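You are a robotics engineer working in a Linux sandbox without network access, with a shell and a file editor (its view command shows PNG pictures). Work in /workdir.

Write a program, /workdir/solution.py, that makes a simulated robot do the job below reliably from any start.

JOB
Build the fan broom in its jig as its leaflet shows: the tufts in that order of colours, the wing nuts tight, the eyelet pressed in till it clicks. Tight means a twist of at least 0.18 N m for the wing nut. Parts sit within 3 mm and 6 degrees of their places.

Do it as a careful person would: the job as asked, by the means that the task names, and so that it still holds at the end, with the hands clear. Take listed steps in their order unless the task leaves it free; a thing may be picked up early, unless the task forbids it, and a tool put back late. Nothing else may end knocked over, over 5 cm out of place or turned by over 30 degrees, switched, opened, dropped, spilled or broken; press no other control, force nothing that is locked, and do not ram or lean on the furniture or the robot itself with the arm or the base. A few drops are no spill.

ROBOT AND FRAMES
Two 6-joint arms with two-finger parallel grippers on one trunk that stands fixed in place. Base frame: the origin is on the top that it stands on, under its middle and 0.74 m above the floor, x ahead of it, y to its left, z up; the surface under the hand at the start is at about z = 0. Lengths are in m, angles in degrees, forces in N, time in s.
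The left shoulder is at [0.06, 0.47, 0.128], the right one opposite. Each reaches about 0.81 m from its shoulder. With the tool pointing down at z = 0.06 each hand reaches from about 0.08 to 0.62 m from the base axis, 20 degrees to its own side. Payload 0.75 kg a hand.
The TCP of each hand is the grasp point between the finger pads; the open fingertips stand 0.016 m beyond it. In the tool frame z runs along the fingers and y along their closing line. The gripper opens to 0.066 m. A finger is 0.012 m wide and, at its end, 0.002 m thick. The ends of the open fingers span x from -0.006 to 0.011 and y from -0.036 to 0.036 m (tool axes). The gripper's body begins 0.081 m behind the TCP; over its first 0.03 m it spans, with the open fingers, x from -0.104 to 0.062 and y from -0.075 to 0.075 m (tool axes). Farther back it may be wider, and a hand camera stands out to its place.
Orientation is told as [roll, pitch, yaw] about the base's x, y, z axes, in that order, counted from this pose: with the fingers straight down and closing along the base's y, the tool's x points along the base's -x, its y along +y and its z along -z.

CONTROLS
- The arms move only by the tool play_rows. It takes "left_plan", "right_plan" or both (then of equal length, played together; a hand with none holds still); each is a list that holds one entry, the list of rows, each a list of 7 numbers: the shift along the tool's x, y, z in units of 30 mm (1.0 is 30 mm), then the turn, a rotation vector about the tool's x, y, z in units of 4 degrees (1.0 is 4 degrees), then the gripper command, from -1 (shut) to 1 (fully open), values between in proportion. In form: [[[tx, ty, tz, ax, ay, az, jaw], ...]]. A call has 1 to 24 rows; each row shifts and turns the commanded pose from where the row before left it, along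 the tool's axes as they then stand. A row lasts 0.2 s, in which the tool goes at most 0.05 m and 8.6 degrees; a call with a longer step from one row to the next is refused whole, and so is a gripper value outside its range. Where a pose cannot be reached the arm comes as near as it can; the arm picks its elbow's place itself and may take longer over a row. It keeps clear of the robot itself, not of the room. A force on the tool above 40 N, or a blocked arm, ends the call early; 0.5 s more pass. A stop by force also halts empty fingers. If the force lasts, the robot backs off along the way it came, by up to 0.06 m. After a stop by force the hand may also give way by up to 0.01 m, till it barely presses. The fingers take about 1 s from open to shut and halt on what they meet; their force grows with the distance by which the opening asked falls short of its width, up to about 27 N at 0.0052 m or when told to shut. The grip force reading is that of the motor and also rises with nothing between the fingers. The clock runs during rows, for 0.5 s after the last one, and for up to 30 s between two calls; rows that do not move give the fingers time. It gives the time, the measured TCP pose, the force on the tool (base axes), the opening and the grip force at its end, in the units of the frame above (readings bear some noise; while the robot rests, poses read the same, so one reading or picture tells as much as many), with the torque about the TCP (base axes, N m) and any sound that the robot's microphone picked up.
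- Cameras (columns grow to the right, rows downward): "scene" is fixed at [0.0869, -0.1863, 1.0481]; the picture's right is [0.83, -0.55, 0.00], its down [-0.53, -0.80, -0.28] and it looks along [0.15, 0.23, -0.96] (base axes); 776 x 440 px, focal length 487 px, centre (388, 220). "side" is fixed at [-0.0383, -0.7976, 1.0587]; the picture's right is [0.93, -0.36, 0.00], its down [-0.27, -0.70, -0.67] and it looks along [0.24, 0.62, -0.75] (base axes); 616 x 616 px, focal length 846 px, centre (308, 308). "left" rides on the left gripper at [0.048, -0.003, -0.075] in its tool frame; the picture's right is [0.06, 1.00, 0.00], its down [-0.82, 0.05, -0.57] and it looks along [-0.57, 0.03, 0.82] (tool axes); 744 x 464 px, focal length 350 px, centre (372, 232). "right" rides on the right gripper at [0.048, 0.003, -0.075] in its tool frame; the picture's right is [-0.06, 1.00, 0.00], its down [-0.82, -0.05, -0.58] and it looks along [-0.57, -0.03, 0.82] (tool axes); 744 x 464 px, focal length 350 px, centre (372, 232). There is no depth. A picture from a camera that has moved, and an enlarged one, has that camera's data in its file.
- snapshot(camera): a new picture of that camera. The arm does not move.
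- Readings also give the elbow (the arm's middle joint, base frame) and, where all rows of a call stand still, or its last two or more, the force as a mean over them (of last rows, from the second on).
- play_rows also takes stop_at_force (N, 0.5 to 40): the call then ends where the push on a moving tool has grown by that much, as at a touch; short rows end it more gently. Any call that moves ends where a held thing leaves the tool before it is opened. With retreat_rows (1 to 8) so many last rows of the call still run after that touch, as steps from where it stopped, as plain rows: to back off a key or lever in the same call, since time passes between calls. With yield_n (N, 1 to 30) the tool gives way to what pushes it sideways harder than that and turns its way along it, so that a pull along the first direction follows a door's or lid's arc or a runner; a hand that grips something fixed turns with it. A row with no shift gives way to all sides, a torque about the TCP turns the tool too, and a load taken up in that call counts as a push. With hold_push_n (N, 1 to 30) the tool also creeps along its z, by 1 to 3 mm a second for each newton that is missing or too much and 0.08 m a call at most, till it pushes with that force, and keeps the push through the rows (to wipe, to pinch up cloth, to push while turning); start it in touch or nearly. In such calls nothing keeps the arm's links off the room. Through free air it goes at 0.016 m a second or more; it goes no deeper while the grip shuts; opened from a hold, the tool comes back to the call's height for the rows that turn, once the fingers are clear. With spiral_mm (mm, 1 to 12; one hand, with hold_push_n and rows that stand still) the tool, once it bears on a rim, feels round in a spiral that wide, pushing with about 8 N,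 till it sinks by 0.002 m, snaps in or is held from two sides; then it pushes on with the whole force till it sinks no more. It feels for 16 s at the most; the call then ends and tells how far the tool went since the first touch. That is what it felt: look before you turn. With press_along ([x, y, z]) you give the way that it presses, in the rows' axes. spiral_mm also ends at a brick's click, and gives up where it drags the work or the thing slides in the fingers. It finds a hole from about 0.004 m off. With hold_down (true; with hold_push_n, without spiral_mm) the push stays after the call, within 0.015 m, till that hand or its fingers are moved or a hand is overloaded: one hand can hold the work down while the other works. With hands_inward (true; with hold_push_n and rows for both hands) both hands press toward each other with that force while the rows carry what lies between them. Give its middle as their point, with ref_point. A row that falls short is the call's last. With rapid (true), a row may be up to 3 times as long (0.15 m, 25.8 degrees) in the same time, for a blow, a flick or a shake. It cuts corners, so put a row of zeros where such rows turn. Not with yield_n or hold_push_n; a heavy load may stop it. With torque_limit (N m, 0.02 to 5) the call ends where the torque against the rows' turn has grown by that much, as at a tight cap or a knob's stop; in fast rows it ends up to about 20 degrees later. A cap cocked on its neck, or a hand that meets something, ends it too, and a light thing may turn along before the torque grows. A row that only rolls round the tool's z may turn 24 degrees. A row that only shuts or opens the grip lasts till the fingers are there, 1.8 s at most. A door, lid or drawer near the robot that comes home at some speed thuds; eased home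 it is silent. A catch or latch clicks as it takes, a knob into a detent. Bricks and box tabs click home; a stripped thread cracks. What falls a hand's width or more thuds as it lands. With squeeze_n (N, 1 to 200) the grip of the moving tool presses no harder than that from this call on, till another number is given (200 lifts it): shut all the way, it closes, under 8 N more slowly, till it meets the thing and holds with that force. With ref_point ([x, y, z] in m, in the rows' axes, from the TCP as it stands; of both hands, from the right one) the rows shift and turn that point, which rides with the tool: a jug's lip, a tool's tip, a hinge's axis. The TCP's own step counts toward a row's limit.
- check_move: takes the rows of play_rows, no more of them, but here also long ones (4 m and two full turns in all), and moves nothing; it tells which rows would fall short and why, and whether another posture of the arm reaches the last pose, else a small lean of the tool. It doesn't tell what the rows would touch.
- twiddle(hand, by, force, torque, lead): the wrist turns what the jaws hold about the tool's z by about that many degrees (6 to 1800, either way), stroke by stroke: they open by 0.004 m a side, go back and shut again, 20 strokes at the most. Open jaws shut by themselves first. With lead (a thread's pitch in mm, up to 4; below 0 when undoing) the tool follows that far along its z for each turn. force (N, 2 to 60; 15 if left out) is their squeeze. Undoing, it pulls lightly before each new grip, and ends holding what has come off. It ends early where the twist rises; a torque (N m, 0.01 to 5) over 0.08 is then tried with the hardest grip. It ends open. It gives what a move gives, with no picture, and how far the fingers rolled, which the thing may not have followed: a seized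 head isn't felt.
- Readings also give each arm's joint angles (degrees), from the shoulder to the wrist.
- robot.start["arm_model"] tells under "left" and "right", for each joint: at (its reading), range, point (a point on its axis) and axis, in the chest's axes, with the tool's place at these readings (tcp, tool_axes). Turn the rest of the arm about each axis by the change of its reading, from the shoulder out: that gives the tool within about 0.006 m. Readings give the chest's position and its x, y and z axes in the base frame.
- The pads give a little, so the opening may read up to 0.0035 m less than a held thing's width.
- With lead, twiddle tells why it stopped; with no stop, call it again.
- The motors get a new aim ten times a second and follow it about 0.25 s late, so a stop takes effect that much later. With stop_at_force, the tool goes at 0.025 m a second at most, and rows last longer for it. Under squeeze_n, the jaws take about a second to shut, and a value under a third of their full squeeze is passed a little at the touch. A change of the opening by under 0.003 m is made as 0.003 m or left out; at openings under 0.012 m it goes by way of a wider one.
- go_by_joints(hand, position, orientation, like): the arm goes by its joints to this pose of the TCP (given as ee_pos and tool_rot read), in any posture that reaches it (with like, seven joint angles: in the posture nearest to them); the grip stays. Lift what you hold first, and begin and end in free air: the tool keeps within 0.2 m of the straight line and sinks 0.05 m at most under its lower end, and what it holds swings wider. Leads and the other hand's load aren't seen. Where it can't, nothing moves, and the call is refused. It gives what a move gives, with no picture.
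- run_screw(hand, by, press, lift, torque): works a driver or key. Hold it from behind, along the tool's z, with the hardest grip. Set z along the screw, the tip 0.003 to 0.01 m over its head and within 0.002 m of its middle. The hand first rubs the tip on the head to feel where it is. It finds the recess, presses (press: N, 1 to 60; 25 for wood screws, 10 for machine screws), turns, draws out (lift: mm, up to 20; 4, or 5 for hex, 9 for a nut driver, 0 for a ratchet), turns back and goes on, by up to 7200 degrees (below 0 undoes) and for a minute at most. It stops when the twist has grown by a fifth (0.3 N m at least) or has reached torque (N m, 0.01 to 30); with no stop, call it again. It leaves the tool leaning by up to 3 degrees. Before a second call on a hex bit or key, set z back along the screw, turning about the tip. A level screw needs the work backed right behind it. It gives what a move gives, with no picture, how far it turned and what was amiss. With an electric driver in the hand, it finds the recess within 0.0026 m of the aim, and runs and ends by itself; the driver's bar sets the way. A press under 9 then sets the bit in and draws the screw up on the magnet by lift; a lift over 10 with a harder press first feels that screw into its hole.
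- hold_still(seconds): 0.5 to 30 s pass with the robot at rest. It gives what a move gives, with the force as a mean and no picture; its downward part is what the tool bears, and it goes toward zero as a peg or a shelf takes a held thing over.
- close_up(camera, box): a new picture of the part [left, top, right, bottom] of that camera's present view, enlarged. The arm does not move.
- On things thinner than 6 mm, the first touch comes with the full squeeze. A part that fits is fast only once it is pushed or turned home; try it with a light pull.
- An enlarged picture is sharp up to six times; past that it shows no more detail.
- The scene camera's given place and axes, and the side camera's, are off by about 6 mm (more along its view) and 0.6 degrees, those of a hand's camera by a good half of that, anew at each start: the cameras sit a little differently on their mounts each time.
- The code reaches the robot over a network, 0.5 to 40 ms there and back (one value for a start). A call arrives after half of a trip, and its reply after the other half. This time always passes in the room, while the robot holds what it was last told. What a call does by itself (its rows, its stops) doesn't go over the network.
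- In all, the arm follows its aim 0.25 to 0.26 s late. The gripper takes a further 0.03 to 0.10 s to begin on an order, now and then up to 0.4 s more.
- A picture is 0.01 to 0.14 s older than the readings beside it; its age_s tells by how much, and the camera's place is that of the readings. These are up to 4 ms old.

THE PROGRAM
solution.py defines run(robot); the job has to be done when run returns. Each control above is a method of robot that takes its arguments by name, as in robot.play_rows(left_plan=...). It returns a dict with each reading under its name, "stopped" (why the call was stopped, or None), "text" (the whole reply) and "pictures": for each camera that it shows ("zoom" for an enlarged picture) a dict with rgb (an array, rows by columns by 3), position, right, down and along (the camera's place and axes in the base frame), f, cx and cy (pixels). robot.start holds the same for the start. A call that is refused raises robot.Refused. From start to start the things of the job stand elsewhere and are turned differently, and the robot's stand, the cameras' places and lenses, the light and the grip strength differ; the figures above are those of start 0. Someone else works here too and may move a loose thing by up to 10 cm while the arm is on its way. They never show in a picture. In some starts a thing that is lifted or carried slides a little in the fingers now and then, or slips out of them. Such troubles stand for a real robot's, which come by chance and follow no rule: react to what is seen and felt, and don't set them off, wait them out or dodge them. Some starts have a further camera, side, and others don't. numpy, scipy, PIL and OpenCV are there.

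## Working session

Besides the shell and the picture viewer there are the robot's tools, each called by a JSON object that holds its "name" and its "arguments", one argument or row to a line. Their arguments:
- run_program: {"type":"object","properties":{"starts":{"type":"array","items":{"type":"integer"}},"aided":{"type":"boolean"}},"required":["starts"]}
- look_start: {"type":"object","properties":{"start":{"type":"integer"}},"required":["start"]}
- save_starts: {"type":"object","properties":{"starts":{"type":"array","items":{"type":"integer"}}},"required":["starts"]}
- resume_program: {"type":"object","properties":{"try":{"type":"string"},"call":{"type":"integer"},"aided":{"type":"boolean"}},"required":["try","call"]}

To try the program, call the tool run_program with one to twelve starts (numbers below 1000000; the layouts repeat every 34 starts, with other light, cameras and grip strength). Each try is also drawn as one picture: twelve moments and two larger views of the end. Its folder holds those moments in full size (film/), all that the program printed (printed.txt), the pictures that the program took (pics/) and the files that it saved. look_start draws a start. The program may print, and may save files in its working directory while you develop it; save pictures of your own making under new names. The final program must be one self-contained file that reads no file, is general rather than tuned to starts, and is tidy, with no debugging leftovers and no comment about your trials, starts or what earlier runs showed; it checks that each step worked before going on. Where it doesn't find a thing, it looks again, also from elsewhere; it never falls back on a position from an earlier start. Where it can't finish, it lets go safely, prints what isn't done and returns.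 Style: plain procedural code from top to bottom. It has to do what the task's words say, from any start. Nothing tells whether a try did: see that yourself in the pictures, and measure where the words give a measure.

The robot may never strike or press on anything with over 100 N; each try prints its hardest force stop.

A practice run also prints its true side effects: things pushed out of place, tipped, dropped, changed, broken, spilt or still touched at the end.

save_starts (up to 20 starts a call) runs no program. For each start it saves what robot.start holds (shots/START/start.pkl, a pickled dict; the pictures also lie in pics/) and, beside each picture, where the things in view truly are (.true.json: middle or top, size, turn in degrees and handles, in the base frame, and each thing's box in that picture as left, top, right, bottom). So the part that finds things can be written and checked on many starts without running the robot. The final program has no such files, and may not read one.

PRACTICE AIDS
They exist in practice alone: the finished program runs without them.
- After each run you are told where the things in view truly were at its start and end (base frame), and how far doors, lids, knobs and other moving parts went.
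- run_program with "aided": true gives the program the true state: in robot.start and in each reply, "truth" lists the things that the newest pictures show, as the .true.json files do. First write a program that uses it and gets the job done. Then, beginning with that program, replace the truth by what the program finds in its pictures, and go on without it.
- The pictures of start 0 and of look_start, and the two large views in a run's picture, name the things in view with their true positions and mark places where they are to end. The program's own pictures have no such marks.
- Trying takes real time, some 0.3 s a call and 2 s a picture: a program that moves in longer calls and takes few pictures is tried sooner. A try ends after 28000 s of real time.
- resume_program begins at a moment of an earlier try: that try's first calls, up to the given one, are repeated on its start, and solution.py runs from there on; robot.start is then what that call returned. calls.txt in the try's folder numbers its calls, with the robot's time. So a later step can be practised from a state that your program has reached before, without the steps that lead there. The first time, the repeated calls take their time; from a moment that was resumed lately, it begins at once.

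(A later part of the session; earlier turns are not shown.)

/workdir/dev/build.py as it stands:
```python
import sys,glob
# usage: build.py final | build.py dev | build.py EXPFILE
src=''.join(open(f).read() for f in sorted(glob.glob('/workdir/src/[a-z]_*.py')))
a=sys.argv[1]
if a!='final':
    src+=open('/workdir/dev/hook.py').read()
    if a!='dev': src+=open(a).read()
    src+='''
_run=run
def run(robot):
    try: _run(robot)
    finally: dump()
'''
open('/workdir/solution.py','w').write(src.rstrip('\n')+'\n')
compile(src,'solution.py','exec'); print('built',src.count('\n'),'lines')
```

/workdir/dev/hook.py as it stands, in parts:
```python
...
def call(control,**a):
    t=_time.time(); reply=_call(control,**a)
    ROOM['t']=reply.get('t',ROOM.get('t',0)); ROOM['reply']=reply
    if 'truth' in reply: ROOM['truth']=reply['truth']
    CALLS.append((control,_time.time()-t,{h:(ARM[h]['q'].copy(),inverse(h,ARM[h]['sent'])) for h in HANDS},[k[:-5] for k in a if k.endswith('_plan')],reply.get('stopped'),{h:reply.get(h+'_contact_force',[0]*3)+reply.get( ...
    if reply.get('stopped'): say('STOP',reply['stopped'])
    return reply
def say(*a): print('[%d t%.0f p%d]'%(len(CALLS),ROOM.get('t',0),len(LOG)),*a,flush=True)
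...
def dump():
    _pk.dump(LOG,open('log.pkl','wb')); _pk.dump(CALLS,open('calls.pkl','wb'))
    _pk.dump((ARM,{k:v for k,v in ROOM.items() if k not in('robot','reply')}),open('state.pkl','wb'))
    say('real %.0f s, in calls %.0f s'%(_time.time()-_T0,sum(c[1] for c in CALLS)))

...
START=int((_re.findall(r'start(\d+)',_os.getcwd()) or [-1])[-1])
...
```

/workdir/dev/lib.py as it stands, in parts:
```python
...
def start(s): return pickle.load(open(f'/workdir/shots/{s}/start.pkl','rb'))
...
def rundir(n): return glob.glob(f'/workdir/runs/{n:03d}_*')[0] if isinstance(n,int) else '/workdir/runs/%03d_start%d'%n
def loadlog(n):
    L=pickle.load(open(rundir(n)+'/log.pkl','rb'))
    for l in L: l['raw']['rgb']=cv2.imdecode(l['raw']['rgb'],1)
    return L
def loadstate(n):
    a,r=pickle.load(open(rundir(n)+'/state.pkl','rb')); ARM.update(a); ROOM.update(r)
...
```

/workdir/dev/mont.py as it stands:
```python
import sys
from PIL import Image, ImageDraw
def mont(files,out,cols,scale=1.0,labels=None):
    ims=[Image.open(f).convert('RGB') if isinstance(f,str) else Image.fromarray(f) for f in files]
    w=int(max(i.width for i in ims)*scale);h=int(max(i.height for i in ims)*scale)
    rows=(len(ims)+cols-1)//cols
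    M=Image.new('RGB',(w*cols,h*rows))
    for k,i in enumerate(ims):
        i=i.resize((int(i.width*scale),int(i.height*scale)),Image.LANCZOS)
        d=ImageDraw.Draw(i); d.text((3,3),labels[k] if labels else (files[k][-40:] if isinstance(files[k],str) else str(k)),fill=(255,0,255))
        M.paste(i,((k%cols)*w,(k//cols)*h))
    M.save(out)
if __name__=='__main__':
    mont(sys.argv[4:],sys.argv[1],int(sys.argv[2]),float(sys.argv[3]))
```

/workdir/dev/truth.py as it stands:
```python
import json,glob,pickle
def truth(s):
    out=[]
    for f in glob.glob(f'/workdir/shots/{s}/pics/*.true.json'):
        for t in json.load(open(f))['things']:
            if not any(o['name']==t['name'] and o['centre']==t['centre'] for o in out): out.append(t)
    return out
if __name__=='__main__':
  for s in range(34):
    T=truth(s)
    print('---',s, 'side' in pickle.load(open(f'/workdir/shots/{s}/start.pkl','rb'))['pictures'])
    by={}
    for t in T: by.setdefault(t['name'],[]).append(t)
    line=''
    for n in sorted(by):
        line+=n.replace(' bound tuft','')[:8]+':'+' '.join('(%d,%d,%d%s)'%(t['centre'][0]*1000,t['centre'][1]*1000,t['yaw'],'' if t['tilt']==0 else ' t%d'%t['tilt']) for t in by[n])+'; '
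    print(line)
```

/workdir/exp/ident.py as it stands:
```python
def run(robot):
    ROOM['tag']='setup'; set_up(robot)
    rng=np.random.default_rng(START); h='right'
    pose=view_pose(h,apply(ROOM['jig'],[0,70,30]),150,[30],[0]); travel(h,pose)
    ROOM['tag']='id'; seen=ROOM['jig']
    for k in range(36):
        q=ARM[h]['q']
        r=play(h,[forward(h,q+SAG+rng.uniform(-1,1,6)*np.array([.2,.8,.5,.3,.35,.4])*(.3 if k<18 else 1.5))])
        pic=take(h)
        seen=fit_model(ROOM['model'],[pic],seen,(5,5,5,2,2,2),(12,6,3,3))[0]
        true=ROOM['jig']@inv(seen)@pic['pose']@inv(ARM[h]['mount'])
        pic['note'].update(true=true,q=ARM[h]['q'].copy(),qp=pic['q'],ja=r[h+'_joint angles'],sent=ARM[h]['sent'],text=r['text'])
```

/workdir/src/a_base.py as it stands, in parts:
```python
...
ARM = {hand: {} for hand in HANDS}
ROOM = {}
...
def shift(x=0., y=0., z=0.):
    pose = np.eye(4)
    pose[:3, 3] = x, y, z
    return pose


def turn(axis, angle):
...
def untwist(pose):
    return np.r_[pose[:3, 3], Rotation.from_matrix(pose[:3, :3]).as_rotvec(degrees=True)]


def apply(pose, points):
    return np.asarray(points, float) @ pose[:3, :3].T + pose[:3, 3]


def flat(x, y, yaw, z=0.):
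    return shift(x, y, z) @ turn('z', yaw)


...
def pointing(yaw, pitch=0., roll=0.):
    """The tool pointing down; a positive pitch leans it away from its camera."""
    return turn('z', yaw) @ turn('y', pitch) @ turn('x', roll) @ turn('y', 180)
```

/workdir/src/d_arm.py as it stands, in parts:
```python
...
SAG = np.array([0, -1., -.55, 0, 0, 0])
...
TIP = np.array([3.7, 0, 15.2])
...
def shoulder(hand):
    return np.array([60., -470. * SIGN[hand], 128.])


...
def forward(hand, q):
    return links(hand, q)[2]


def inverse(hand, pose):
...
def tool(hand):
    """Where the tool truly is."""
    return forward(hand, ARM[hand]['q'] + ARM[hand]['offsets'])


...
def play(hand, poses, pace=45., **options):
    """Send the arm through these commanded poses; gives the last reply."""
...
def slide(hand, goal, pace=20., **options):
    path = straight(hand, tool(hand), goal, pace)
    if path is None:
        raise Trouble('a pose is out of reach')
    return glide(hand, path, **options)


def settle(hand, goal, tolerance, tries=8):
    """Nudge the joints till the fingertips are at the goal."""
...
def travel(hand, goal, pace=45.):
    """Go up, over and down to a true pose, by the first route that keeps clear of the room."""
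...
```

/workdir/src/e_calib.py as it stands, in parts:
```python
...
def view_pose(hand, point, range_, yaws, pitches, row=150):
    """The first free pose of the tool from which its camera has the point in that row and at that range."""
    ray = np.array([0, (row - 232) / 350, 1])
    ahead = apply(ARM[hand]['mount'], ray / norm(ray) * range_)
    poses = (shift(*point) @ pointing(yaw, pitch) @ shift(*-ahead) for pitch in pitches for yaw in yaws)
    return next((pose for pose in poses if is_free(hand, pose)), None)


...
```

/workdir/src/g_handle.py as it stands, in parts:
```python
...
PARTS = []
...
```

{"name": "run_program", "arguments": {
  "starts": [11],
  "aided": true
}}

```text
start 11: the program crashed; ended at 53 s after 27 calls; force stops 0; side effects: none; picture: runs/015_start11/film.png
truly, at the start (base frame, m): green bound tuft middle [0.284, 0.243, 0.007], turned -90.0 degrees; red bound tuft middle [0.392, 0.189, 0.007], turned 132.0 degrees; yellow bound tuft middle [0.171, 0.286, 0.007], turned -92.0 degrees; blue bound tuft middle [0.057, 0.175, 0.007], turned 54.0 degrees; yellow bound tuft middle [0.578, 0.338, 0.007], turned 6.0 degrees; red bound tuft middle [0.226, 0.267, 0.007], turned -89.0 degrees; green bound tuft middle [0.187, -0.144, 0.007], turned 93.0 degrees; clamp bar middle [0.271, -0.377, 0.005], turned 177.0 degrees; washer middle [0.46, -0.205, 0.013], turned -90.0 degrees; washer middle [0.463, -0.249, 0.013], turned -93.0 degrees; washer middle [0.462, -0.3, 0.013], turned -94.0 degrees; wing nut middle [0.209, 0.089, 0.007], turned 138.0 degrees; wing nut middle [0.366, -0.279, 0.007], turned 173.0 degrees; wing nut middle [0.12, -0.267, 0.007], turned -101.0 degrees; hanging eyelet middle [0.401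, -0.428, 0.011], turned -120.0 degrees; broom stock middle [0.335, -0.125, 0.033], turned -90.0 degrees
truly, at the end (base frame, m): green bound tuft middle [0.284, 0.243, 0.007], turned -90.0 degrees; red bound tuft middle [0.392, 0.189, 0.007], turned 132.0 degrees; yellow bound tuft middle [0.171, 0.286, 0.007], turned -92.0 degrees; blue bound tuft middle [0.057, 0.175, 0.007], turned 54.0 degrees; yellow bound tuft middle [0.578, 0.338, 0.007], turned 6.0 degrees; red bound tuft middle [0.226, 0.267, 0.007], turned -89.0 degrees; green bound tuft middle [0.187, -0.144, 0.007], turned 93.0 degrees; clamp bar middle [0.271, -0.377, 0.005], turned 177.0 degrees; washer middle [0.46, -0.205, 0.013], turned -90.0 degrees; washer middle [0.463, -0.249, 0.013], turned -93.0 degrees; washer middle [0.462, -0.3, 0.013], turned -94.0 degrees; wing nut middle [0.209, 0.089, 0.007], turned 138.0 degrees; wing nut middle [0.366, -0.279, 0.007], turned 173.0 degrees; wing nut middle [0.12, -0.267, 0.007], turned -101.0 degrees; hanging eyelet middle [0.401, -0.428, 0.011], turned -120.0 degrees; top flange middle [0.325, -0.74, 0.009], turned -90.0 degrees
[27 t53 p12] real 32 s, in calls 27 s
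Traceback (most recent call last):
  File "solution.py", line 1109, in run
    try: _run(robot)
         ~~~~^^^^^^^
  File "solution.py", line 1097, in run
    pose=view_pose(h,apply(ROOM['jig'],[0,70,30]),150,[30],[0]); travel(h,pose)
                                                                 ~~~~~~^^^^^^^^
  File "solution.py", line 579, in travel
    start, end = ARM[hand]['q'], joints_for(hand, goal)
                                 ~~~~~~~~~~^^^^^^^^^^^^
  File "solution.py", line 428, in joints_for
    true = inverse(hand, pose)
  File "solution.py", line 410, in inverse
    s, wrist = SIGN[hand], apply(pose, [0, 0, -199.7]) - shoulder(hand)
                           ~~~~~^^^^^^^^^^^^^^^^^^^^^^
  File "solution.py", line 49, in apply
    return np.asarray(points, float) @ pose[:3, :3].T + pose[:3, 3]
                                       ~~~~^^^^^^^^
TypeError: 'NoneType' object is not subscriptable
```

```bash
cd /workdir; cat > /tmp/id3.py <<'E'
exec(open('/workdir/dev/lib.py').read())
L=[l['note'] for l in loadlog((15,11)) if l['tag']=='id']; loadstate((15,11)); h='right'; off=ARM[h]['offsets']
T0=L[0]['true']; q0=inverse(h,T0); r0=L[0]['q']
for n in L:
    print(np.array(n['ja'])[[0,1,3,4,5,6]],'read',n['q']-r0,'true',inverse(h,n['true'])-q0,'tip err',apply(forward(h,n['q']+off),TIP)-apply(n['true'],TIP))
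print(L[3]['text'][:900])
E
python3 /tmp/id3.py
```

```text
Traceback (most recent call last):
  File "/tmp/id3.py", line 3, in <module>
    T0=L[0]['true']; q0=inverse(h,T0); r0=L[0]['q']
       ~^^^
IndexError: list index out of range
```

```bash
cd /workdir; mkdir -p ck; cat >> dev/hook.py <<'E'
def checkpoint(label=''):
    r=ROOM['reply']
    if 't' not in r: r=call('hold_still',seconds=.5)
    _pk.dump((ARM,{k:v for k,v in ROOM.items() if k not in('robot','reply')},PARTS,len(CALLS)),open('/workdir/ck/%d_%.2f.pkl'%(START,r['t']),'wb'))
    say('CHECKPOINT',label)
def restore(robot):
    if not robot.start.get('t',0)>0: return False
    a,r,p,n=_pk.load(open('/workdir/ck/%d_%.2f.pkl'%(START,robot.start['t']),'rb'))
    ARM.update(a); ROOM.update(r,robot=robot,reply=robot.start); PARTS[:]=p; CALLS[:]=[('x',0,None,[],None)]*n; return True
E
sed -i 's/150,\[30\],\[0\]/190,[30,60,0],[15,0]/' exp/ident.py; sed -i "s/set_up(robot)/set_up(robot); checkpoint()/" exp/ident.py; python3 dev/build.py exp/ident.py; sed -i 's/(15,11)/(16,11)/g' /tmp/id3.py
```

```text
built 1119 lines
```

{"name": "run_program", "arguments": {
  "starts": [11],
  "aided": true
}}

```text
start 11: the program ran to its end; ended at 90 s after 100 calls; force stops 0; side effects: none; picture: runs/016_start11/film.png
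truly, at the start (base frame, m): green bound tuft middle [0.284, 0.243, 0.007], turned -90.0 degrees; red bound tuft middle [0.392, 0.189, 0.007], turned 132.0 degrees; yellow bound tuft middle [0.171, 0.286, 0.007], turned -92.0 degrees; blue bound tuft middle [0.057, 0.175, 0.007], turned 54.0 degrees; yellow bound tuft middle [0.578, 0.338, 0.007], turned 6.0 degrees; red bound tuft middle [0.226, 0.267, 0.007], turned -89.0 degrees; green bound tuft middle [0.187, -0.144, 0.007], turned 93.0 degrees; clamp bar middle [0.271, -0.377, 0.005], turned 177.0 degrees; washer middle [0.46, -0.205, 0.013], turned -90.0 degrees; washer middle [0.463, -0.249, 0.013], turned -93.0 degrees; washer middle [0.462, -0.3, 0.013], turned -94.0 degrees; wing nut middle [0.209, 0.089, 0.007], turned 138.0 degrees; wing nut middle [0.366, -0.279, 0.007], turned 173.0 degrees; wing nut middle [0.12, -0.267, 0.007], turned -101.0 degrees; hanging eyelet middle [0.401, -0.428, 0.011], turned -120.0 degrees; broom stock middle [0.335, -0.125, 0.033], turned -90.0 degrees
truly, at the end (base frame, m): green bound tuft middle [0.284, 0.243, 0.007], turned -90.0 degrees; red bound tuft middle [0.392, 0.189, 0.007], turned 132.0 degrees; yellow bound tuft middle [0.171, 0.286, 0.007], turned -92.0 degrees; blue bound tuft middle [0.057, 0.175, 0.007], turned 54.0 degrees; yellow bound tuft middle [0.578, 0.338, 0.007], turned 6.0 degrees; red bound tuft middle [0.226, 0.267, 0.007], turned -89.0 degrees; green bound tuft middle [0.187, -0.144, 0.007], turned 93.0 degrees; clamp bar middle [0.271, -0.377, 0.005], turned 177.0 degrees; washer middle [0.46, -0.205, 0.013], turned -90.0 degrees; washer middle [0.463, -0.249, 0.013], turned -93.0 degrees; washer middle [0.462, -0.3, 0.013],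 turned -94.0 degrees; wing nut middle [0.209, 0.089, 0.007], turned 138.0 degrees; wing nut middle [0.366, -0.279, 0.007], turned 173.0 degrees; wing nut middle [0.12, -0.267, 0.007], turned -101.0 degrees; hanging eyelet middle [0.401, -0.428, 0.011], turned -120.0 degrees; broom stock middle [0.335, -0.125, 0.033], turned -90.0 degrees
[27 t53 p12] CHECKPOINT 
[100 t90 p48] real 71 s, in calls 60 s
```

```bash
cd /workdir; python3 /tmp/id3.py
```

```text
[ 53.6  40.4  50.3   4.5 103.3  26.7] read [0. 0. 0. 0. 0. 0.] true [0. 0. 0. 0. 0. 0.] tip err [-0.05 -0.39 -0.17]
[ 53.6  40.3  50.3   4.5 103.1  26.7] read [ 0.01 -0.01  0.03 -0.04 -0.12  0.  ] true [ 0.   -0.03  0.08 -0.02 -0.16 -0.  ] tip err [-0.03 -0.4  -0.14]
[ 53.6  40.3  50.3   4.5 103.1  26.7] read [ 0.01 -0.01  0.03 -0.04 -0.12  0.  ] true [ 0.   -0.03  0.08 -0.02 -0.15 -0.  ] tip err [-0.04 -0.37 -0.15]
[ 53.6  40.3  51.    4.5 102.5  26.7] read [ 0.03 -0.02  0.69 -0.05 -0.76 -0.03] true [ 0.01 -0.02  0.71 -0.03 -0.76  0.02] tip err [-0.1  -0.29 -0.05]
[ 53.6  40.3  51.1   4.5 102.2  26.7] read [ 0.01 -0.01  0.78 -0.01 -0.99 -0.04] true [ 0.01 -0.06  0.88 -0.03 -1.1  -0.01] tip err [-0.12 -0.34 -0.08]
[ 53.6  40.3  51.2   4.6 102.2  26.7] read [ 0.03 -0.05  0.87  0.08 -1.09 -0.01] true [ 0.01 -0.06  0.89  0.11 -1.1   0.01] tip err [-0.09 -0.34 -0.15]
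[ 53.6  40.3  51.2   4.6 102.2  26.7] read [ 0.03 -0.05  0.85  0.08 -1.07 -0.01] true [ 0.01 -0.07  0.89  0.12 -1.11 -0.  ] tip err [-0.1  -0.36 -0.13]
[ 53.6  40.3  51.2   4.6 102.1  26.7] read [ 0.03 -0.01  0.78  0.08 -1.04 -0.01] true [ 0.   -0.05  0.87  0.13 -1.12  0.01] tip err [-0.09 -0.38 -0.11]
[ 53.6  40.3  51.2   4.6 102.   26.7] read [ 0.03 -0.02  0.75  0.08 -1.22  0.01] true [ 0.01 -0.07  0.91  0.12 -1.3  -0.  ] tip err [ 0.07 -0.14  0.14]
[ 53.6  40.3  51.    4.6 102.   26.7] read [ 0.   -0.05  0.65  0.08 -1.32 -0.  ] true [ 0.01 -0.08  0.73  0.09 -1.36  0.  ] tip err [ 0.09 -0.35 -0.02]
[ 53.6  40.3  51.    4.6 101.7  26.7] read [ 0.03 -0.02  0.61 -0.01 -1.48  0.01] true [ 0.   -0.06  0.71  0.07 -1.56  0.  ] tip err [ 0.1  -0.41 -0.03]
[ 53.6  40.3  51.    4.6 101.9  26.7] read [ 0.   -0.06  0.68  0.03 -1.42 -0.02] true [ 0.   -0.07  0.73  0.07 -1.44 -0.  ] tip err [ 0.15 -0.4  -0.01]
[ 53.6  40.3  51.    4.5 102.   26.7] read [ 0.01  0.01  0.54 -0.01 -1.21 -0.01] true [ 0.01 -0.06  0.68  0.02 -1.33 -0.  ] tip err [ 0.06 -0.36  0.01]
[ 53.6  40.3  50.9   4.7 101.9  26.7] read [-0.   -0.02  0.55  0.15 -1.29 -0.09] true [ 0.   -0.05  0.65  0.18 -1.36  0.02] tip err [ 0.13 -0.44  0.01]
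[ 53.6  40.3  50.9   4.7 101.9  26.7] read [ 0.01 -0.01  0.54  0.15 -1.28 -0.07] true [ 0.01 -0.06  0.66  0.18 -1.36  0.02] tip err [ 0.07 -0.36 -0.06]
[ 53.6  40.3  51.5   4.7 101.5  26.7] read [-0.01 -0.02  1.06  0.2  -1.71 -0.03] true [ 0.01 -0.08  1.2   0.18 -1.82  0.01] tip err [ 0.1  -0.38  0.01]
[ 53.6  40.3  51.5   4.7 101.1  26.7] read [ 0.02 -0.03  1.09  0.16 -2.05 -0.01] true [ 0.01 -0.09  1.26  0.19 -2.18  0.01] tip err [ 0.04 -0.31  0.16]
[ 53.6  40.3  51.6   4.7 101.1  26.7] read [ 0.02 -0.03  1.13  0.16 -2.08 -0.01] true [ 0.01 -0.07  1.25  0.2  -2.18  0.  ] tip err [ 0.04 -0.33  0.08]
[ 53.7  40.3  51.6   4.6 100.8  26.9] read [ 0.15 -0.09  1.32  0.08 -2.51  0.2 ] true [ 0.16 -0.08  1.32  0.09 -2.52  0.27] tip err [-0.02 -0.5  -0.15]
[ 53.7  40.2  51.6   4.3 100.5  26.8] read [ 0.18 -0.16  1.28 -0.21 -2.69  0.09] true [ 0.16 -0.16  1.31 -0.2  -2.77  0.11] tip err [-0.17 -0.49  0.01]
[ 53.7  40.2  51.7   4.5 100.3  27. ] read [ 0.16 -0.22  1.37 -0.09 -3.01  0.3 ] true [ 0.15 -0.18  1.32 -0.02 -2.94  0.32] tip err [ 0.08 -0.44 -0.15]
[ 53.7  40.1  51.7   4.6 100.3  26.6] read [ 0.13 -0.19  1.3  -0.04 -2.89 -0.11] true [ 0.1  -0.2   1.35  0.05 -2.94 -0.05] tip err [ 0.03 -0.48 -0.04]
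[ 53.7  40.1  52.6   4.9 100.1  26.5] read [ 0.09 -0.25  2.32  0.37 -3.17 -0.27] true [ 0.1  -0.26  2.36  0.38 -3.17 -0.17] tip err [ 0.1  -0.32 -0.14]
[ 53.7  40.1  52.2   5.  100.1  26.6] read [ 0.1  -0.26  1.92  0.4  -3.21 -0.11] true [ 0.08 -0.23  1.85  0.48 -3.17 -0.08] tip err [-0.06 -0.53 -0.25]
[53.7 40.1 52.6  4.9 99.9 26.4] read [ 0.09 -0.27  2.33  0.42 -3.29 -0.26] true [ 0.09 -0.27  2.39  0.41 -3.38 -0.26] tip err [-0.16 -0.43  0.2 ]
[53.7 40.1 52.8  4.9 99.9 26.7] read [ 0.1  -0.26  2.52  0.42 -3.37 -0.07] true [ 0.09 -0.28  2.54  0.41 -3.39 -0.01] tip err [-0.17 -0.32 -0.21]
[53.7 40.1 52.8  5.1 99.8 26.9] read [ 0.09 -0.31  2.56  0.59 -3.55  0.14] true [ 0.08 -0.25  2.48  0.64 -3.5   0.23] tip err [-0.04 -0.52 -0.03]
[53.7 40.1 52.8  5.2 99.6 27.3] read [ 0.07 -0.29  2.57  0.63 -3.71  0.52] true [ 0.08 -0.25  2.53  0.66 -3.69  0.55] tip err [ 0.04 -0.51 -0.05]
[53.7 40.1 52.9  4.8 99.3 27.8] read [ 0.09 -0.21  2.49  0.26 -3.85  1.06] true [ 0.07 -0.24  2.57  0.27 -3.91  1.09] tip err [-0.12 -0.32 -0.01]
[53.7 40.1 53.   5.1 99.2 27.9] read [ 0.14 -0.24  2.62  0.54 -4.09  1.15] true [ 0.09 -0.25  2.66  0.61 -4.1   1.17] tip err [-0.12 -0.27 -0.08]
[53.7 40.1 53.   5.  99.2 28.3] read [ 0.12 -0.24  2.68  0.51 -4.01  1.61] true [ 0.09 -0.22  2.7   0.55 -4.03  1.62] tip err [-0.18 -0.33  0.  ]
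[53.7 40.1 53.1  5.  99.2 28.1] read [ 0.18 -0.16  2.63  0.51 -3.93  1.37] true [ 0.16 -0.21  2.79  0.55 -4.06  1.45] tip err [-0.06 -0.27  0.17]
[53.8 40.3 53.2  5.2 99.1 28.6] read [ 0.2  -0.03  2.88  0.69 -4.16  1.76] true [ 0.2  -0.03  2.91  0.73 -4.2   1.86] tip err [ 0.09 -0.48  0.03]
[53.7 40.7 53.2  5.1 99.1 28.5] read [ 0.14  0.39  2.81  0.57 -4.12  1.74] true [ 0.15  0.36  2.9   0.56 -4.19  1.79] tip err [ 0.02 -0.35 -0.02]
[53.7 41.3 52.6  5.1 99.1 28.5] read [ 0.15  0.94  2.23  0.57 -4.08  1.76] true [ 0.14  0.92  2.29  0.55 -4.14  1.78] tip err [-0.14 -0.32 -0.05]
[53.7 41.3 52.6  5.3 98.9 28.1] read [ 0.16  0.92  2.25  0.73 -4.4   1.31] true [ 0.14  0.93  2.27  0.77 -4.41  1.4 ] tip err [ 0.01 -0.35  0.05]
t: 60.0
left_ee_pos: [0.3195, 0.4715, 0.2536]
left_tool_rot: [0.0, -0.8, -0.1]
left_contact_force: [2.4, 0.0, 1.4]
left_ft_torque: [0.03, -0.08, -0.03]
left_gripper_width: 0.0659
left_finger_force: 0.1
left_joint angles: [-0.3, -19.2, 0.0, 104.9, 0.0, 93.6, -0.4]
left_elbow: [0.0181, 0.4701, 0.431]
right_ee_pos: [0.3396, -0.0651, 0.1178]
right_tool_rot: [-2.2, 14.3, 27.0]
right_contact_force: [7.8, 10.3, 2.6]
right_ft_torque: [-0.16, 0.19, 0.01]
right_gripper_width: 0.0659
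right_finger_force: 0.1
right_joint angles: [53.6, 40.3, 0.0, 51.0, 4.5, 102.5, 26.7]
right_elbow: [0.2021, -0.277, 0.318]
right joints allow a turn about the tool's z of: [140.0, -200.0]
chest position: [-0.0001, -0.0, 0.1282]
chest axes: [[1.0, 0.0, 0.0], [0.0, 1.0, 0.0], [0.0, 0.0, 1.0]]
```

```bash
cd /workdir; cat > /tmp/id3.py <<'E'
exec(open('/workdir/dev/lib.py').read())
def jac(h,q):
    T=forward(h,q); J=[]
    for j in range(6):
        d=forward(h,q+np.eye(6)[j]*1e-3); J.append(np.r_[(d[:3,3]-T[:3,3])/1000,np.radians(untwist(d@inv(T))[3:])]/np.radians(1e-3))
    return np.array(J)
C=[c for c in pickle.load(open(rundir((16,11))+'/calls.pkl','rb')) if c[0]=='play_rows' and c[6]=='id']; h='right'
for a,b in zip(C,C[1:]):
    q0,s0=a[2][h]; q,s=b[2][h]
    print(' | '.join('%5.2f %5.2f>%5.2f'%(s[j]-q0[j],q[j]-q0[j],s[j]-q[j]) for j in (1,2,4)),'dcmd',untwist(inv(forward(h,s0))@forward(h,s))[:3],'tau',(jac(h,q)@np.array(b[5][h]))[[1,2,4]],'F',b[5][h][:3])
E
python3 /tmp/id3.py
```

```text
-1.18 -0.01>-1.17 | -0.42  0.03>-0.45 | -0.03 -0.12> 0.09 dcmd [-0.35  0.12  1.83] tau [-0.83 -2.8  -2.16] F [8.5, 9.7, 2.0]
-1.11  0.00>-1.11 | -0.66  0.00>-0.66 |  0.04  0.00> 0.04 dcmd [-0.38  0.97 -0.48] tau [0.86 0.96 0.41] F [-1.4, -2.4, -1.8]
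-0.98 -0.02>-0.96 | -0.41  0.66>-1.07 |  0.01 -0.64> 0.65 dcmd [ 0.06 -0.45  2.4 ] tau [-1.17 -3.01 -2.14] F [7.8, 10.3, 2.6]
-0.96  0.02>-0.97 | -0.63  0.08>-0.71 |  0.08 -0.23> 0.31 dcmd [-0.97  0.33  2.23] tau [-1.36 -2.8  -1.82] F [6.5, 9.3, 3.0]
-1.11 -0.04>-1.06 | -0.68  0.09>-0.77 | -0.01 -0.10> 0.08 dcmd [-0.61  0.57 -0.93] tau [-0.75 -1.4  -0.85] F [3.1, 4.6, 1.7]
-1.14 -0.00>-1.14 | -0.43 -0.02>-0.41 | -0.10  0.02>-0.12 dcmd [0.39 0.05 1.1 ] tau [ 0.41  0.17 -0.03] F [0.5, 0.1, -0.7]
-1.01  0.04>-1.06 | -0.43 -0.07>-0.35 | -0.03  0.03>-0.07 dcmd [-0.04 -0.12  0.96] tau [-0.55 -0.94 -0.46] F [2.4, 3.1, 1.5]
-0.76 -0.01>-0.75 | -0.56 -0.03>-0.53 | -0.09 -0.18> 0.09 dcmd [-1.15  0.19  1.4 ] tau [-0.44 -0.88 -0.46] F [2.9, 2.7, 1.3]
-0.96 -0.03>-0.93 | -0.61 -0.10>-0.51 | -0.09 -0.10> 0.01 dcmd [-0.05  0.78 -2.09] tau [-0.62 -0.93 -0.43] F [2.1, 3.0, 1.6]
-0.84  0.03>-0.86 | -0.56 -0.04>-0.52 |  0.05 -0.16> 0.22 dcmd [-0.7  -1.06  0.43] tau [-0.31 -1.07 -0.8 ] F [2.6, 4.3, 0.8]
-0.95 -0.04>-0.91 | -0.43  0.07>-0.50 |  0.06  0.06> 0.00 dcmd [-0.19 -0.02 -0.29] tau [0.8  1.43 0.79] F [-3.8, -4.4, -2.0]
-1.23  0.07>-1.30 | -0.61 -0.14>-0.47 | -0.00  0.21>-0.21 dcmd [ 0.54  0.45 -3.28] tau [1.26 1.45 0.71] F [-2.7, -3.0, -2.4]
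-1.09 -0.02>-1.07 | -0.62  0.02>-0.64 |  0.09 -0.08> 0.17 dcmd [0.36 0.   1.02] tau [ 0.41 -0.28 -0.57] F [0.2, 2.8, -1.0]
-1.09  0.01>-1.10 | -0.48 -0.01>-0.46 | -0.09  0.00>-0.09 dcmd [-0.42  0.21  0.65] tau [0.67 0.88 0.47] F [-2.2, -1.8, -1.3]
-0.83 -0.00>-0.83 | -0.48  0.52>-1.00 |  0.03 -0.43> 0.46 dcmd [0.01 0.08 2.14] tau [-0.86 -2.86 -2.18] F [7.7, 10.3, 1.9]
-0.79 -0.01>-0.78 | -0.66  0.03>-0.68 | -0.07 -0.33> 0.26 dcmd [-0.81  0.87  2.08] tau [-1.4  -2.41 -1.4 ] F [5.6, 7.3, 3.1]
-0.81  0.00>-0.81 | -0.47  0.03>-0.51 | -0.03 -0.04> 0.01 dcmd [-0.52 -0.08  0.87] tau [-0.79 -0.59 -0.01] F [0.7, 1.1, 1.9]
-1.85 -0.06>-1.79 | -0.93  0.20>-1.13 | -0.46 -0.42>-0.04 dcmd [  0.67   3.06 -10.88] tau [ 1.24  0.39 -0.22] F [2.0, 0.8, -2.1]
-1.82 -0.07>-1.75 | -0.55 -0.04>-0.51 |  0.12 -0.19> 0.31 dcmd [ 0.87 -2.77  2.69] tau [ 0.67 -1.06 -1.6 ] F [4.2, 5.1, -2.0]
-1.92 -0.06>-1.86 | -0.47  0.09>-0.56 | -0.18 -0.32> 0.13 dcmd [-2.14 -1.24 -1.54] tau [-0.91 -3.92 -3.18] F [10.7, 14.6, 1.9]
-1.89  0.03>-1.91 | -0.83 -0.07>-0.76 |  0.43  0.12> 0.31 dcmd [ 0.98  0.95 -1.44] tau [ 0.93 -0.99 -1.72] F [3.4, 5.9, -2.6]
-0.85 -0.05>-0.80 |  0.15  1.02>-0.87 |  0.21 -0.28> 0.49 dcmd [-0.04 -1.   13.49] tau [-1.67 -3.   -1.86] F [6.1, 9.3, 3.3]
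-0.56 -0.01>-0.55 | -1.08 -0.40>-0.68 | -0.47 -0.04>-0.43 dcmd [-2.27  4.92  1.24] tau [1.2  2.77 2.14] F [-6.4, -8.1, -1.7]
-0.27 -0.01>-0.26 | -0.16  0.41>-0.57 |  0.30 -0.08> 0.38 dcmd [ 2.58 -2.75  4.96] tau [-1.71 -0.95 -0.05] F [0.6, -0.7, 3.0]
-1.26  0.01>-1.27 | -0.55  0.19>-0.74 |  0.11 -0.08> 0.19 dcmd [-0.34 -2.37 -8.7 ] tau [-0.59 -2.29 -1.84] F [5.9, 8.2, 1.0]
-0.71 -0.05>-0.65 | -0.76  0.04>-0.80 | -0.22 -0.18>-0.04 dcmd [-1.39  2.46  4.77] tau [-0.15 -0.23  0.02] F [0.0, 1.8, 0.8]
-0.87  0.03>-0.90 | -0.29  0.01>-0.30 | -0.25 -0.16>-0.09 dcmd [1.14 0.18 0.84] tau [-0.6  -0.43 -0.09] F [1.0, -0.1, 1.1]
-1.42  0.07>-1.49 | -0.48 -0.08>-0.40 | -0.36 -0.13>-0.23 dcmd [-1.79 -2.12 -5.51] tau [1.32 1.54 0.67] F [-2.6, -3.7, -2.7]
-0.67 -0.03>-0.64 |  0.05  0.13>-0.07 | -0.21 -0.24> 0.03 dcmd [2.06 3.36 9.67] tau [-1.51 -1.5  -0.42] F [1.9, 3.8, 3.4]
-0.40  0.01>-0.41 | -0.72  0.06>-0.78 |  0.40  0.07> 0.32 dcmd [-2.   -2.01 -1.47] tau [0.37 1.91 1.5 ] F [-5.4, -7.4, -0.9]
-0.86  0.08>-0.94 | -0.13 -0.05>-0.08 |  0.07  0.08>-0.01 dcmd [ 2.72  1.79 -0.25] tau [-1.41 -2.22 -1.19] F [5.8, 5.7, 3.0]
-0.24  0.13>-0.37 | -0.24  0.25>-0.49 | -0.00 -0.23> 0.23 dcmd [-1.18  0.84  4.98] tau [-0.53  0.48  0.77] F [-2.0, -3.2, 1.2]
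-0.10  0.43>-0.52 | -0.74 -0.06>-0.68 |  0.13  0.04> 0.08 dcmd [-3.15 -2.72  0.78] tau [1.39 3.67 2.68] F [-8.5, -12.4, -2.3]
-0.16  0.55>-0.70 | -1.09 -0.58>-0.51 | -0.09  0.04>-0.13 dcmd [-0.86  3.05  1.12] tau [1.57 3.83 2.72] F [-8.9, -12.9, -2.7]
-1.88 -0.02>-1.86 | -0.53  0.02>-0.55 | -0.35 -0.32>-0.03 dcmd [  1.88   1.43 -10.18] tau [ 0.25 -1.69 -1.68] F [5.9, 7.6, -0.6]
```

```bash
cd /workdir; cat > exp/ident.py <<'E'
def gbj(hand,pose):
    angles = Rotation.from_matrix((pose @ turn('y', 180))[:3, :3]).as_euler('xyz', degrees=True)
    r=call('go_by_joints', hand=hand, position=(pose[:3, 3] / 1000).tolist(), orientation=angles.tolist())
    ARM[hand]['sent'] = pose; return r
def run(robot):
    restore(robot)
    rng=np.random.default_rng(START); h='right'
    pose=view_pose(h,apply(ROOM['jig'],[0,70,30]),190,[30,60,0],[15,0]); travel(h,pose)
    u=np.array([.58,.81,0])
    for mode in ('zero','roll','roll+still','gbj','z1','z.2'):
        base=ARM[h]['q']+SAG+np.array([0,0,0,0,.1,0]); out=[]
        play(h,[forward(h,base)])
        for k in range(12):
            q=ARM[h]['q']; t=ROOM['t']; s=(-1)**k
            P=forward(h,base+np.array([0,0,0,0,0,.5*s*(mode in('roll','roll+still','gbj'))]))
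            if mode=='z1': P=P@shift(z=s*.5)
            if mode=='z.2': P=P@shift(z=s*.1)
            r=gbj(h,P) if mode=='gbj' else play(h,[P]*(4 if 'still' in mode else 1))
            out.append(((ARM[h]['q']-q)[2],(ARM[h]['q']-q)[4],u@r[h+'_contact_force']))
        print(mode,'%.1fs'%(ROOM['t']-t)); print(np.array(out).T)
E
python3 dev/build.py exp/ident.py
```

```text
built 1127 lines
```

{"name": "resume_program", "arguments": {
  "try": "runs/016_start11",
  "call": 27,
  "aided": true
}}

```text
start 11: the program ran to its end; ended at 121 s after 79 calls; force stops 0; side effects: none; picture: runs/017_start11/film.png
truly, at the start (base frame, m): green bound tuft middle [0.284, 0.243, 0.007], turned -90.0 degrees; red bound tuft middle [0.392, 0.189, 0.007], turned 132.0 degrees; yellow bound tuft middle [0.171, 0.286, 0.007], turned -92.0 degrees; blue bound tuft middle [0.057, 0.175, 0.007], turned 54.0 degrees; yellow bound tuft middle [0.578, 0.338, 0.007], turned 6.0 degrees; red bound tuft middle [0.226, 0.267, 0.007], turned -89.0 degrees; green bound tuft middle [0.187, -0.144, 0.007], turned 93.0 degrees; clamp bar middle [0.271, -0.377, 0.005], turned 177.0 degrees; washer middle [0.46, -0.205, 0.013], turned -90.0 degrees; washer middle [0.463, -0.249, 0.013], turned -93.0 degrees; washer middle [0.462, -0.3, 0.013], turned -94.0 degrees; wing nut middle [0.209, 0.089, 0.007], turned 138.0 degrees; wing nut middle [0.366, -0.279, 0.007], turned 173.0 degrees; wing nut middle [0.12, -0.267, 0.007], turned -101.0 degrees; hanging eyelet middle [0.401, -0.428, 0.011], turned -120.0 degrees; broom stock middle [0.335, -0.125, 0.033], turned -90.0 degrees
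truly, at the end (base frame, m): green bound tuft middle [0.284, 0.243, 0.007], turned -90.0 degrees; red bound tuft middle [0.392, 0.189, 0.007], turned 132.0 degrees; yellow bound tuft middle [0.171, 0.286, 0.007], turned -92.0 degrees; blue bound tuft middle [0.057, 0.175, 0.007], turned 54.0 degrees; yellow bound tuft middle [0.578, 0.338, 0.007], turned 6.0 degrees; red bound tuft middle [0.226, 0.267, 0.007], turned -89.0 degrees; green bound tuft middle [0.187, -0.144, 0.007], turned 93.0 degrees; clamp bar middle [0.271, -0.377, 0.005], turned 177.0 degrees; washer middle [0.46, -0.205, 0.013], turned -90.0 degrees; washer middle [0.463, -0.249, 0.013], turned -93.0 degrees; washer middle [0.462, -0.3, 0.013], turned -94.0 degrees; wing nut middle [0.209, 0.089, 0.007], turned 138.0 degrees; wing nut middle [0.366, -0.279, 0.007], turned 173.0 degrees; wing nut middle [0.12, -0.267, 0.007], turned -101.0 degrees; hanging eyelet middle [0.401, -0.428, 0.011], turned -120.0 degrees; broom stock middle [0.335, -0.125, 0.033], turned -90.0 degrees
zero 0.7s
[[-0.05  0.    0.    0.   -0.02  0.    0.   -0.03 -0.02  0.    0.    0.  ]
 [ 0.03  0.    0.    0.    0.02  0.    0.    0.01  0.02  0.    0.    0.  ]
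 [-4.91 -4.56 -4.78 -4.9  -4.12 -3.25 -3.52 -3.57 -2.81 -1.9  -2.69 -2.85]]
roll 0.7s
[[ 0.21  0.34 -0.06  0.04  0.06 -0.12  0.06 -0.05 -0.02 -0.12 -0.07  0.02]
 [-0.19 -0.22  0.07  0.11 -0.1   0.13 -0.1   0.17 -0.02  0.16 -0.04 -0.03]
 [10.19 12.01  1.4  -7.63  9.54 -2.04  9.44 -8.21 -7.24 -9.59 -1.47  1.16]]
roll+still 1.3s
[[ -0.02  -0.16  -0.08   0.21  -0.15   0.04  -0.09  -0.09   0.09   0.41  -0.62  -0.03]
 [  0.02   0.14  -0.11  -0.13   0.26  -0.06   0.05   0.01  -0.07  -0.35   0.7   -0.13]
 [ -4.25  -0.45   5.49  11.97 -12.17  -0.86  -5.48   5.78   1.27  11.67 -13.77   2.18]]
gbj 0.8s
[[  0.04   0.01  -0.26  -0.04   0.07   0.03   0.06  -0.08  -0.04   0.09  -0.03   0.12]
 [ -0.04  -0.03   0.42   0.01  -0.49   0.03   0.05   0.2   -0.01  -0.09   0.02  -0.1 ]
 [-11.33  -0.53 -13.61  -0.14  10.16  11.11  -0.92   4.81   8.01  -5.55   0.41   2.88]]
z1 0.8s
[[ 0.   -0.03 -0.06  0.    0.14 -0.03  0.    0.    0.03  0.    0.06 -0.04]
 [ 0.    0.03  0.04  0.   -0.17  0.01  0.    0.   -0.01  0.   -0.04  0.02]
 [ 1.39 -5.96 -6.47 -5.59  8.44  0.75  4.85  3.56  8.1   7.4   6.59 -9.4 ]]
z.2 0.8s
[[ -0.05   0.01  -0.02  -0.08   0.    -0.06   0.     0.06   0.     0.1    0.     0.02]
 [  0.03   0.     0.02   0.03   0.01   0.06   0.    -0.06   0.    -0.05   0.    -0.02]
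 [ -0.47 -11.68  -6.02  -6.31  -5.83 -12.32   4.81  10.82   9.97  10.02   8.68   8.08]]
[106 t121 p0] real 52 s, in calls 31 s
```

```bash
cd /workdir; cat > exp/ident.py <<'E'
def run(robot):
    restore(robot)
    h='right'
    for r in (470,570):
      pose=flat(*shoulder(h)[:2],50,110)@shift(r)@pointing(60); travel(h,pose)
      u=np.array([[.643,.766,0],[-.766,.643,0],[0,0,1]])
      for mode in ('ff','sh','cart','cartslow'):
        out=[];pre=[]
        for k in range(8):
            slide(h,pose,5); ok=settle(h,pose,.7,4); pre.append(u@(apply(tool(h),TIP)-apply(pose,TIP)))
            a=apply(tool(h),TIP); q=ARM[h]['q']; T=tool(h)
            if mode=='ff': slide(h,shift(z=-4)@T,2.5)
            if mode=='sh': play(h,[forward(h,q+SAG+np.array([0,d,0,0,0,0])) for d in (.7,1.,1.3)])
            if mode=='cart': play(h,[shift(z=-d)@forward(h,q+SAG) for d in (6,10)])
            if mode=='cartslow': play(h,[shift(z=-d)@forward(h,q+SAG) for d in (0,2,4,6,8,10)])
            out.append(u@(apply(tool(h),TIP)-a))
        print(r,mode,'pre rms',np.sqrt(np.mean(np.square(pre),0))); print(np.array(out).T)
E
python3 dev/build.py exp/ident.py
```

```text
built 1124 lines
```

{"name": "resume_program", "arguments": {
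  "try": "runs/016_start11",
  "call": 27,
  "aided": true
}}

```text
start 11: the program ran to its end; ended at 353 s after 328 calls; force stops 0; side effects: none; picture: runs/018_start11/film.png
truly, at the start (base frame, m): green bound tuft middle [0.284, 0.243, 0.007], turned -90.0 degrees; red bound tuft middle [0.392, 0.189, 0.007], turned 132.0 degrees; yellow bound tuft middle [0.171, 0.286, 0.007], turned -92.0 degrees; blue bound tuft middle [0.057, 0.175, 0.007], turned 54.0 degrees; yellow bound tuft middle [0.578, 0.338, 0.007], turned 6.0 degrees; red bound tuft middle [0.226, 0.267, 0.007], turned -89.0 degrees; green bound tuft middle [0.187, -0.144, 0.007], turned 93.0 degrees; clamp bar middle [0.271, -0.377, 0.005], turned 177.0 degrees; washer middle [0.46, -0.205, 0.013], turned -90.0 degrees; washer middle [0.463, -0.249, 0.013], turned -93.0 degrees; washer middle [0.462, -0.3, 0.013], turned -94.0 degrees; wing nut middle [0.209, 0.089, 0.007], turned 138.0 degrees; wing nut middle [0.366, -0.279, 0.007], turned 173.0 degrees; wing nut middle [0.12, -0.267, 0.007], turned -101.0 degrees; hanging eyelet middle [0.401, -0.428, 0.011], turned -120.0 degrees; broom stock middle [0.335, -0.125, 0.033], turned -90.0 degrees
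truly, at the end (base frame, m): green bound tuft middle [0.284, 0.243, 0.007], turned -90.0 degrees; red bound tuft middle [0.392, 0.189, 0.007], turned 132.0 degrees; yellow bound tuft middle [0.171, 0.286, 0.007], turned -92.0 degrees; blue bound tuft middle [0.057, 0.175, 0.007], turned 54.0 degrees; yellow bound tuft middle [0.578, 0.338, 0.007], turned 6.0 degrees; red bound tuft middle [0.226, 0.267, 0.007], turned -89.0 degrees; green bound tuft middle [0.187, -0.144, 0.007], turned 93.0 degrees; clamp bar middle [0.271, -0.377, 0.005], turned 177.0 degrees; washer middle [0.46, -0.205, 0.013], turned -90.0 degrees; washer middle [0.463, -0.249, 0.013], turned -93.0 degrees; washer middle [0.462, -0.3, 0.013], turned -94.0 degrees; wing nut middle [0.209, 0.089, 0.007], turned 138.0 degrees; wing nut middle [0.366, -0.279, 0.007], turned 173.0 degrees; wing nut middle [0.12, -0.267, 0.007], turned -101.0 degrees; hanging eyelet middle [0.401, -0.428, 0.011], turned -120.0 degrees; broom stock middle [0.335, -0.125, 0.033], turned -90.0 degrees
470 ff pre rms [0.3  0.3  0.71]
[[ 0.42  0.3   0.45  0.61  0.29  0.29 -0.02  0.83]
 [-0.47  0.02 -0.23  0.06 -0.36 -0.12 -0.61 -0.55]
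 [-3.   -4.81 -3.61 -5.6  -4.31 -4.71 -2.81 -3.81]]
470 sh pre rms [0.42 0.32 0.51]
[[ 0.8  -0.15  0.57  0.87  0.74  0.22  0.28 -0.26]
 [-0.17 -0.3   0.23  0.34 -0.5  -0.24  0.1  -0.23]
 [-5.18 -5.88 -3.29 -3.69 -4.09 -4.98 -5.98 -5.58]]
470 cart pre rms [0.33 0.41 0.7 ]
[[ 1.21  1.52  2.12  1.67  0.92  1.41  1.26  0.69]
 [-0.14 -0.25  0.52 -0.12 -0.06  0.19  0.05  0.11]
 [-4.62 -5.12 -3.51 -5.52 -6.71 -6.22 -7.11 -7.01]]
470 cartslow pre rms [0.56 0.51 0.91]
[[ 1.4   1.63  0.01  1.    0.83  0.89  0.42  0.58]
 [-0.37 -0.18 -0.17 -0.26  0.25  0.18 -0.7  -0.22]
 [-5.42 -5.52 -8.01 -6.61 -7.01 -6.31 -6.01 -6.01]]
570 ff pre rms [1.3  0.74 5.43]
[[ -1.86  -1.98  -0.9   -2.51  -1.71  -1.75  -1.03  -2.09]
 [  0.14   0.07  -0.42   0.29   0.05  -0.37   0.07   0.25]
 [ -9.    -9.39  -9.4   -9.59 -10.39  -9.49 -10.29  -9.99]]
570 sh pre rms [1.11 1.69 5.72]
[[ -1.82  -1.06  -1.5   -0.87  -0.64  -2.18  -1.38  -0.78]
 [ -0.24  -1.1   -0.29  -0.36  -0.02  -0.15  -0.44  -1.93]
 [-10.98 -10.28 -10.18  -7.09  -7.69 -11.28 -10.38  -9.49]]
570 cart pre rms [0.83 2.23 2.97]
[[ -1.73  -1.67  -1.42  -2.17  -1.33  -1.13  -0.45  -1.62]
 [ -0.51  -0.62  -0.41  -0.46  -0.2   -0.29  -1.51   0.1 ]
 [-19.98 -20.38 -21.38 -20.08 -19.28 -20.58 -15.79 -20.08]]
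570 cartslow pre rms [1.41 2.34 3.77]
[[ -1.04  -1.33  -2.68  -2.13  -2.24  -2.24  -3.2   -2.84]
 [ -0.02  -0.69  -0.92  -0.19  -1.31  -1.4   -1.32  -0.89]
 [-15.99 -18.57 -20.38 -20.48 -19.68 -19.87 -19.48 -19.28]]
[355 t353 p0] real 143 s, in calls 142 s
```

```bash
cd /workdir; cat > /tmp/id3.py <<'E'
exec(open('/workdir/dev/lib.py').read())
C=[c for c in pickle.load(open(rundir((18,11))+'/calls.pkl','rb')) if c[0]=='play_rows']; h='right'
k=[i for i,c in enumerate(C) if c[2][h][0][2]<40][0]
for c in C[k-2:k+16]+C[-14:]:
    q,s=c[2][h]; print(q[1:3],s[1:3],s-q,untwist(inv(forward(h,q))@forward(h,s))[:3],c[5][h][:3])
E
python3 /tmp/id3.py
```

```text
[24.27 78.77] [23.95 78.04] [ 0.22 -0.32 -0.74  0.07  0.33 -0.02] [-2.83 -1.   -6.49] [2.9, 2.9, 2.7]
[24.2  80.07] [23.71 79.48] [ 0.05 -0.49 -0.59 -0.07  0.18  0.27] [-1.31 -2.09 -7.06] [2.7, 3.6, 2.6]
[49.68 34.3 ] [51.72 28.51] [ 0.14  2.04 -5.79  0.02  2.99  0.27] [-3.81 -3.6  -9.84] [-12.2, -13.7, -3.6]
[50.9  31.88] [51.72 28.51] [ 0.19  0.82 -3.37  0.06  1.45  0.03] [-3.7  -2.19 -9.4 ] [-12.4, -15.1, -3.3]
[51.   31.72] [51.72 28.51] [ 0.19  0.73 -3.21  0.26  1.39 -0.05] [-4.12 -1.67 -9.5 ] [-1.3, -3.1, 0.5]
[51.11 31.54] [51.93 28.4 ] [ 0.23  0.83 -3.14  0.23  1.52  0.19] [-4.03 -0.93 -8.14] [-0.5, -0.2, 2.3]
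[51.16 31.5 ] [52.14 28.3 ] [ 0.27  0.98 -3.2   0.21  1.59  0.2 ] [-4.23 -0.65 -6.9 ] [-2.0, -2.8, 1.1]
[51.75 31.16] [52.35 28.19] [ 0.27  0.6  -2.96  0.13  1.23  0.05] [-4.35 -1.32 -9.48] [-11.3, -14.3, -3.6]
[50.79 34.73] [49.81 32.19] [-0.   -0.97 -2.55 -0.03  1.2   0.02] [ -1.16  -3.12 -22.98] [12.2, 15.4, 1.9]
[51.07 31.97] [51.72 28.51] [ 0.08  0.66 -3.46 -0.01  1.54 -0.06] [ -2.52  -2.91 -11.46] [-9.5, -11.7, -3.7]
[51.09 31.63] [51.72 28.51] [ 0.17  0.63 -3.12 -0.03  1.36 -0.07] [-3.1  -2.17 -9.97] [-11.5, -15.6, -4.7]
[51.13 31.55] [51.93 28.4 ] [ 0.17  0.8  -3.15 -0.07  1.39 -0.06] [-2.93 -2.22 -8.42] [-2.0, -3.3, 1.0]
[51.74 31.  ] [52.14 28.3 ] [ 0.15  0.41 -2.7   0.04  1.3  -0.06] [-2.6  -1.42 -9.98] [-11.9, -13.9, -3.2]
[51.81 30.76] [51.72 28.19] [ 0.18 -0.08 -2.56 -0.03  1.01  0.34] [ -2.92  -2.   -14.21] [3.4, 4.6, 1.4]
[50.98 34.15] [49.85 31.82] [-0.01 -1.13 -2.33 -0.    1.   -0.07] [ -1.23  -3.08 -23.39] [15.0, 18.1, 3.0]
[51.29 31.33] [51.72 28.51] [ 0.17  0.43 -2.82 -0.02  1.21  0.1 ] [ -2.94  -1.98 -10.39] [-9.1, -10.6, -2.3]
[51.33 31.25] [51.72 28.51] [ 0.2   0.39 -2.74  0.14  1.17  0.03] [ -3.59  -1.47 -10.39] [-2.4, -4.2, 0.6]
[51.57 30.9 ] [51.93 28.4 ] [ 0.22  0.37 -2.5   0.17  0.97 -0.08] [-3.92 -1.26 -9.36] [-10.7, -13.6, -2.4]
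[52.13 28.99] [51.72 28.19] [ 0.51 -0.4  -0.79 -0.11 -0.08  0.58] [-5.16  0.43 -8.27] [-11.5, -14.0, -2.9]
[51.83 33.4 ] [50.22 32.11] [ 0.14 -1.61 -1.3   0.02  0.28  0.31] [ -2.37  -2.06 -22.81] [15.5, 19.0, 2.7]
[51.7  30.56] [51.72 28.51] [ 0.53  0.02 -2.05 -0.22  0.53  0.64] [ -5.58  -0.67 -10.57] [-6.5, -8.0, -2.3]
[51.7  30.56] [51.72 28.51] [ 0.53  0.02 -2.05 -0.31  0.53  0.78] [ -5.32  -0.84 -10.57] [0.3, -0.1, 1.3]
[51.62 31.07] [51.93 28.4 ] [ 0.56  0.32 -2.66 -0.28  1.23  0.83] [ -5.13  -0.01 -10.81] [6.7, 7.3, 3.9]
[51.49 31.52] [51.72 28.51] [ 0.59  0.23 -3.01 -0.26  1.36  0.75] [ -5.72  -0.24 -13.49] [0.9, 0.2, -0.6]
[51.52 31.34] [51.72 28.4 ] [ 0.62  0.21 -2.93 -0.31  1.18  0.74] [ -6.03  -0.48 -13.34] [-9.7, -11.4, -5.6]
[50.95 36.17] [49.84 33.99] [ 0.11 -1.11 -2.17  0.08  0.74  0.27] [ -2.86  -3.03 -22.43] [15.2, 19.7, 2.1]
[51.04 32.03] [51.72 28.51] [ 0.48  0.68 -3.52 -0.08  1.51  0.57] [ -5.82  -1.12 -11.67] [-9.8, -12.8, -3.3]
[51.01 31.69] [51.72 28.51] [ 0.48  0.71 -3.18 -0.16  1.27  0.72] [-5.55 -1.16 -9.55] [-11.6, -13.1, -3.7]
[50.93 31.88] [51.93 28.4 ] [ 0.52  1.   -3.47 -0.23  1.58  0.72] [-5.56 -0.78 -8.2 ] [-6.7, -8.1, -2.0]
[51.51 31.14] [52.14 28.3 ] [ 0.44  0.63 -2.84 -0.17  1.06  0.62] [-5.02 -1.23 -8.57] [-11.8, -15.2, -4.0]
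[51.72 30.29] [51.72 28.51] [ 0.34  0.   -1.78  0.01  0.39  0.62] [-4.49 -1.1  -9.34] [-12.8, -15.2, -4.9]
[50.85 35.67] [49.94 33.16] [ 0.11 -0.91 -2.51 -0.04  1.07  0.16] [ -2.35  -3.   -22.2 ] [14.8, 18.0, 2.2]
```

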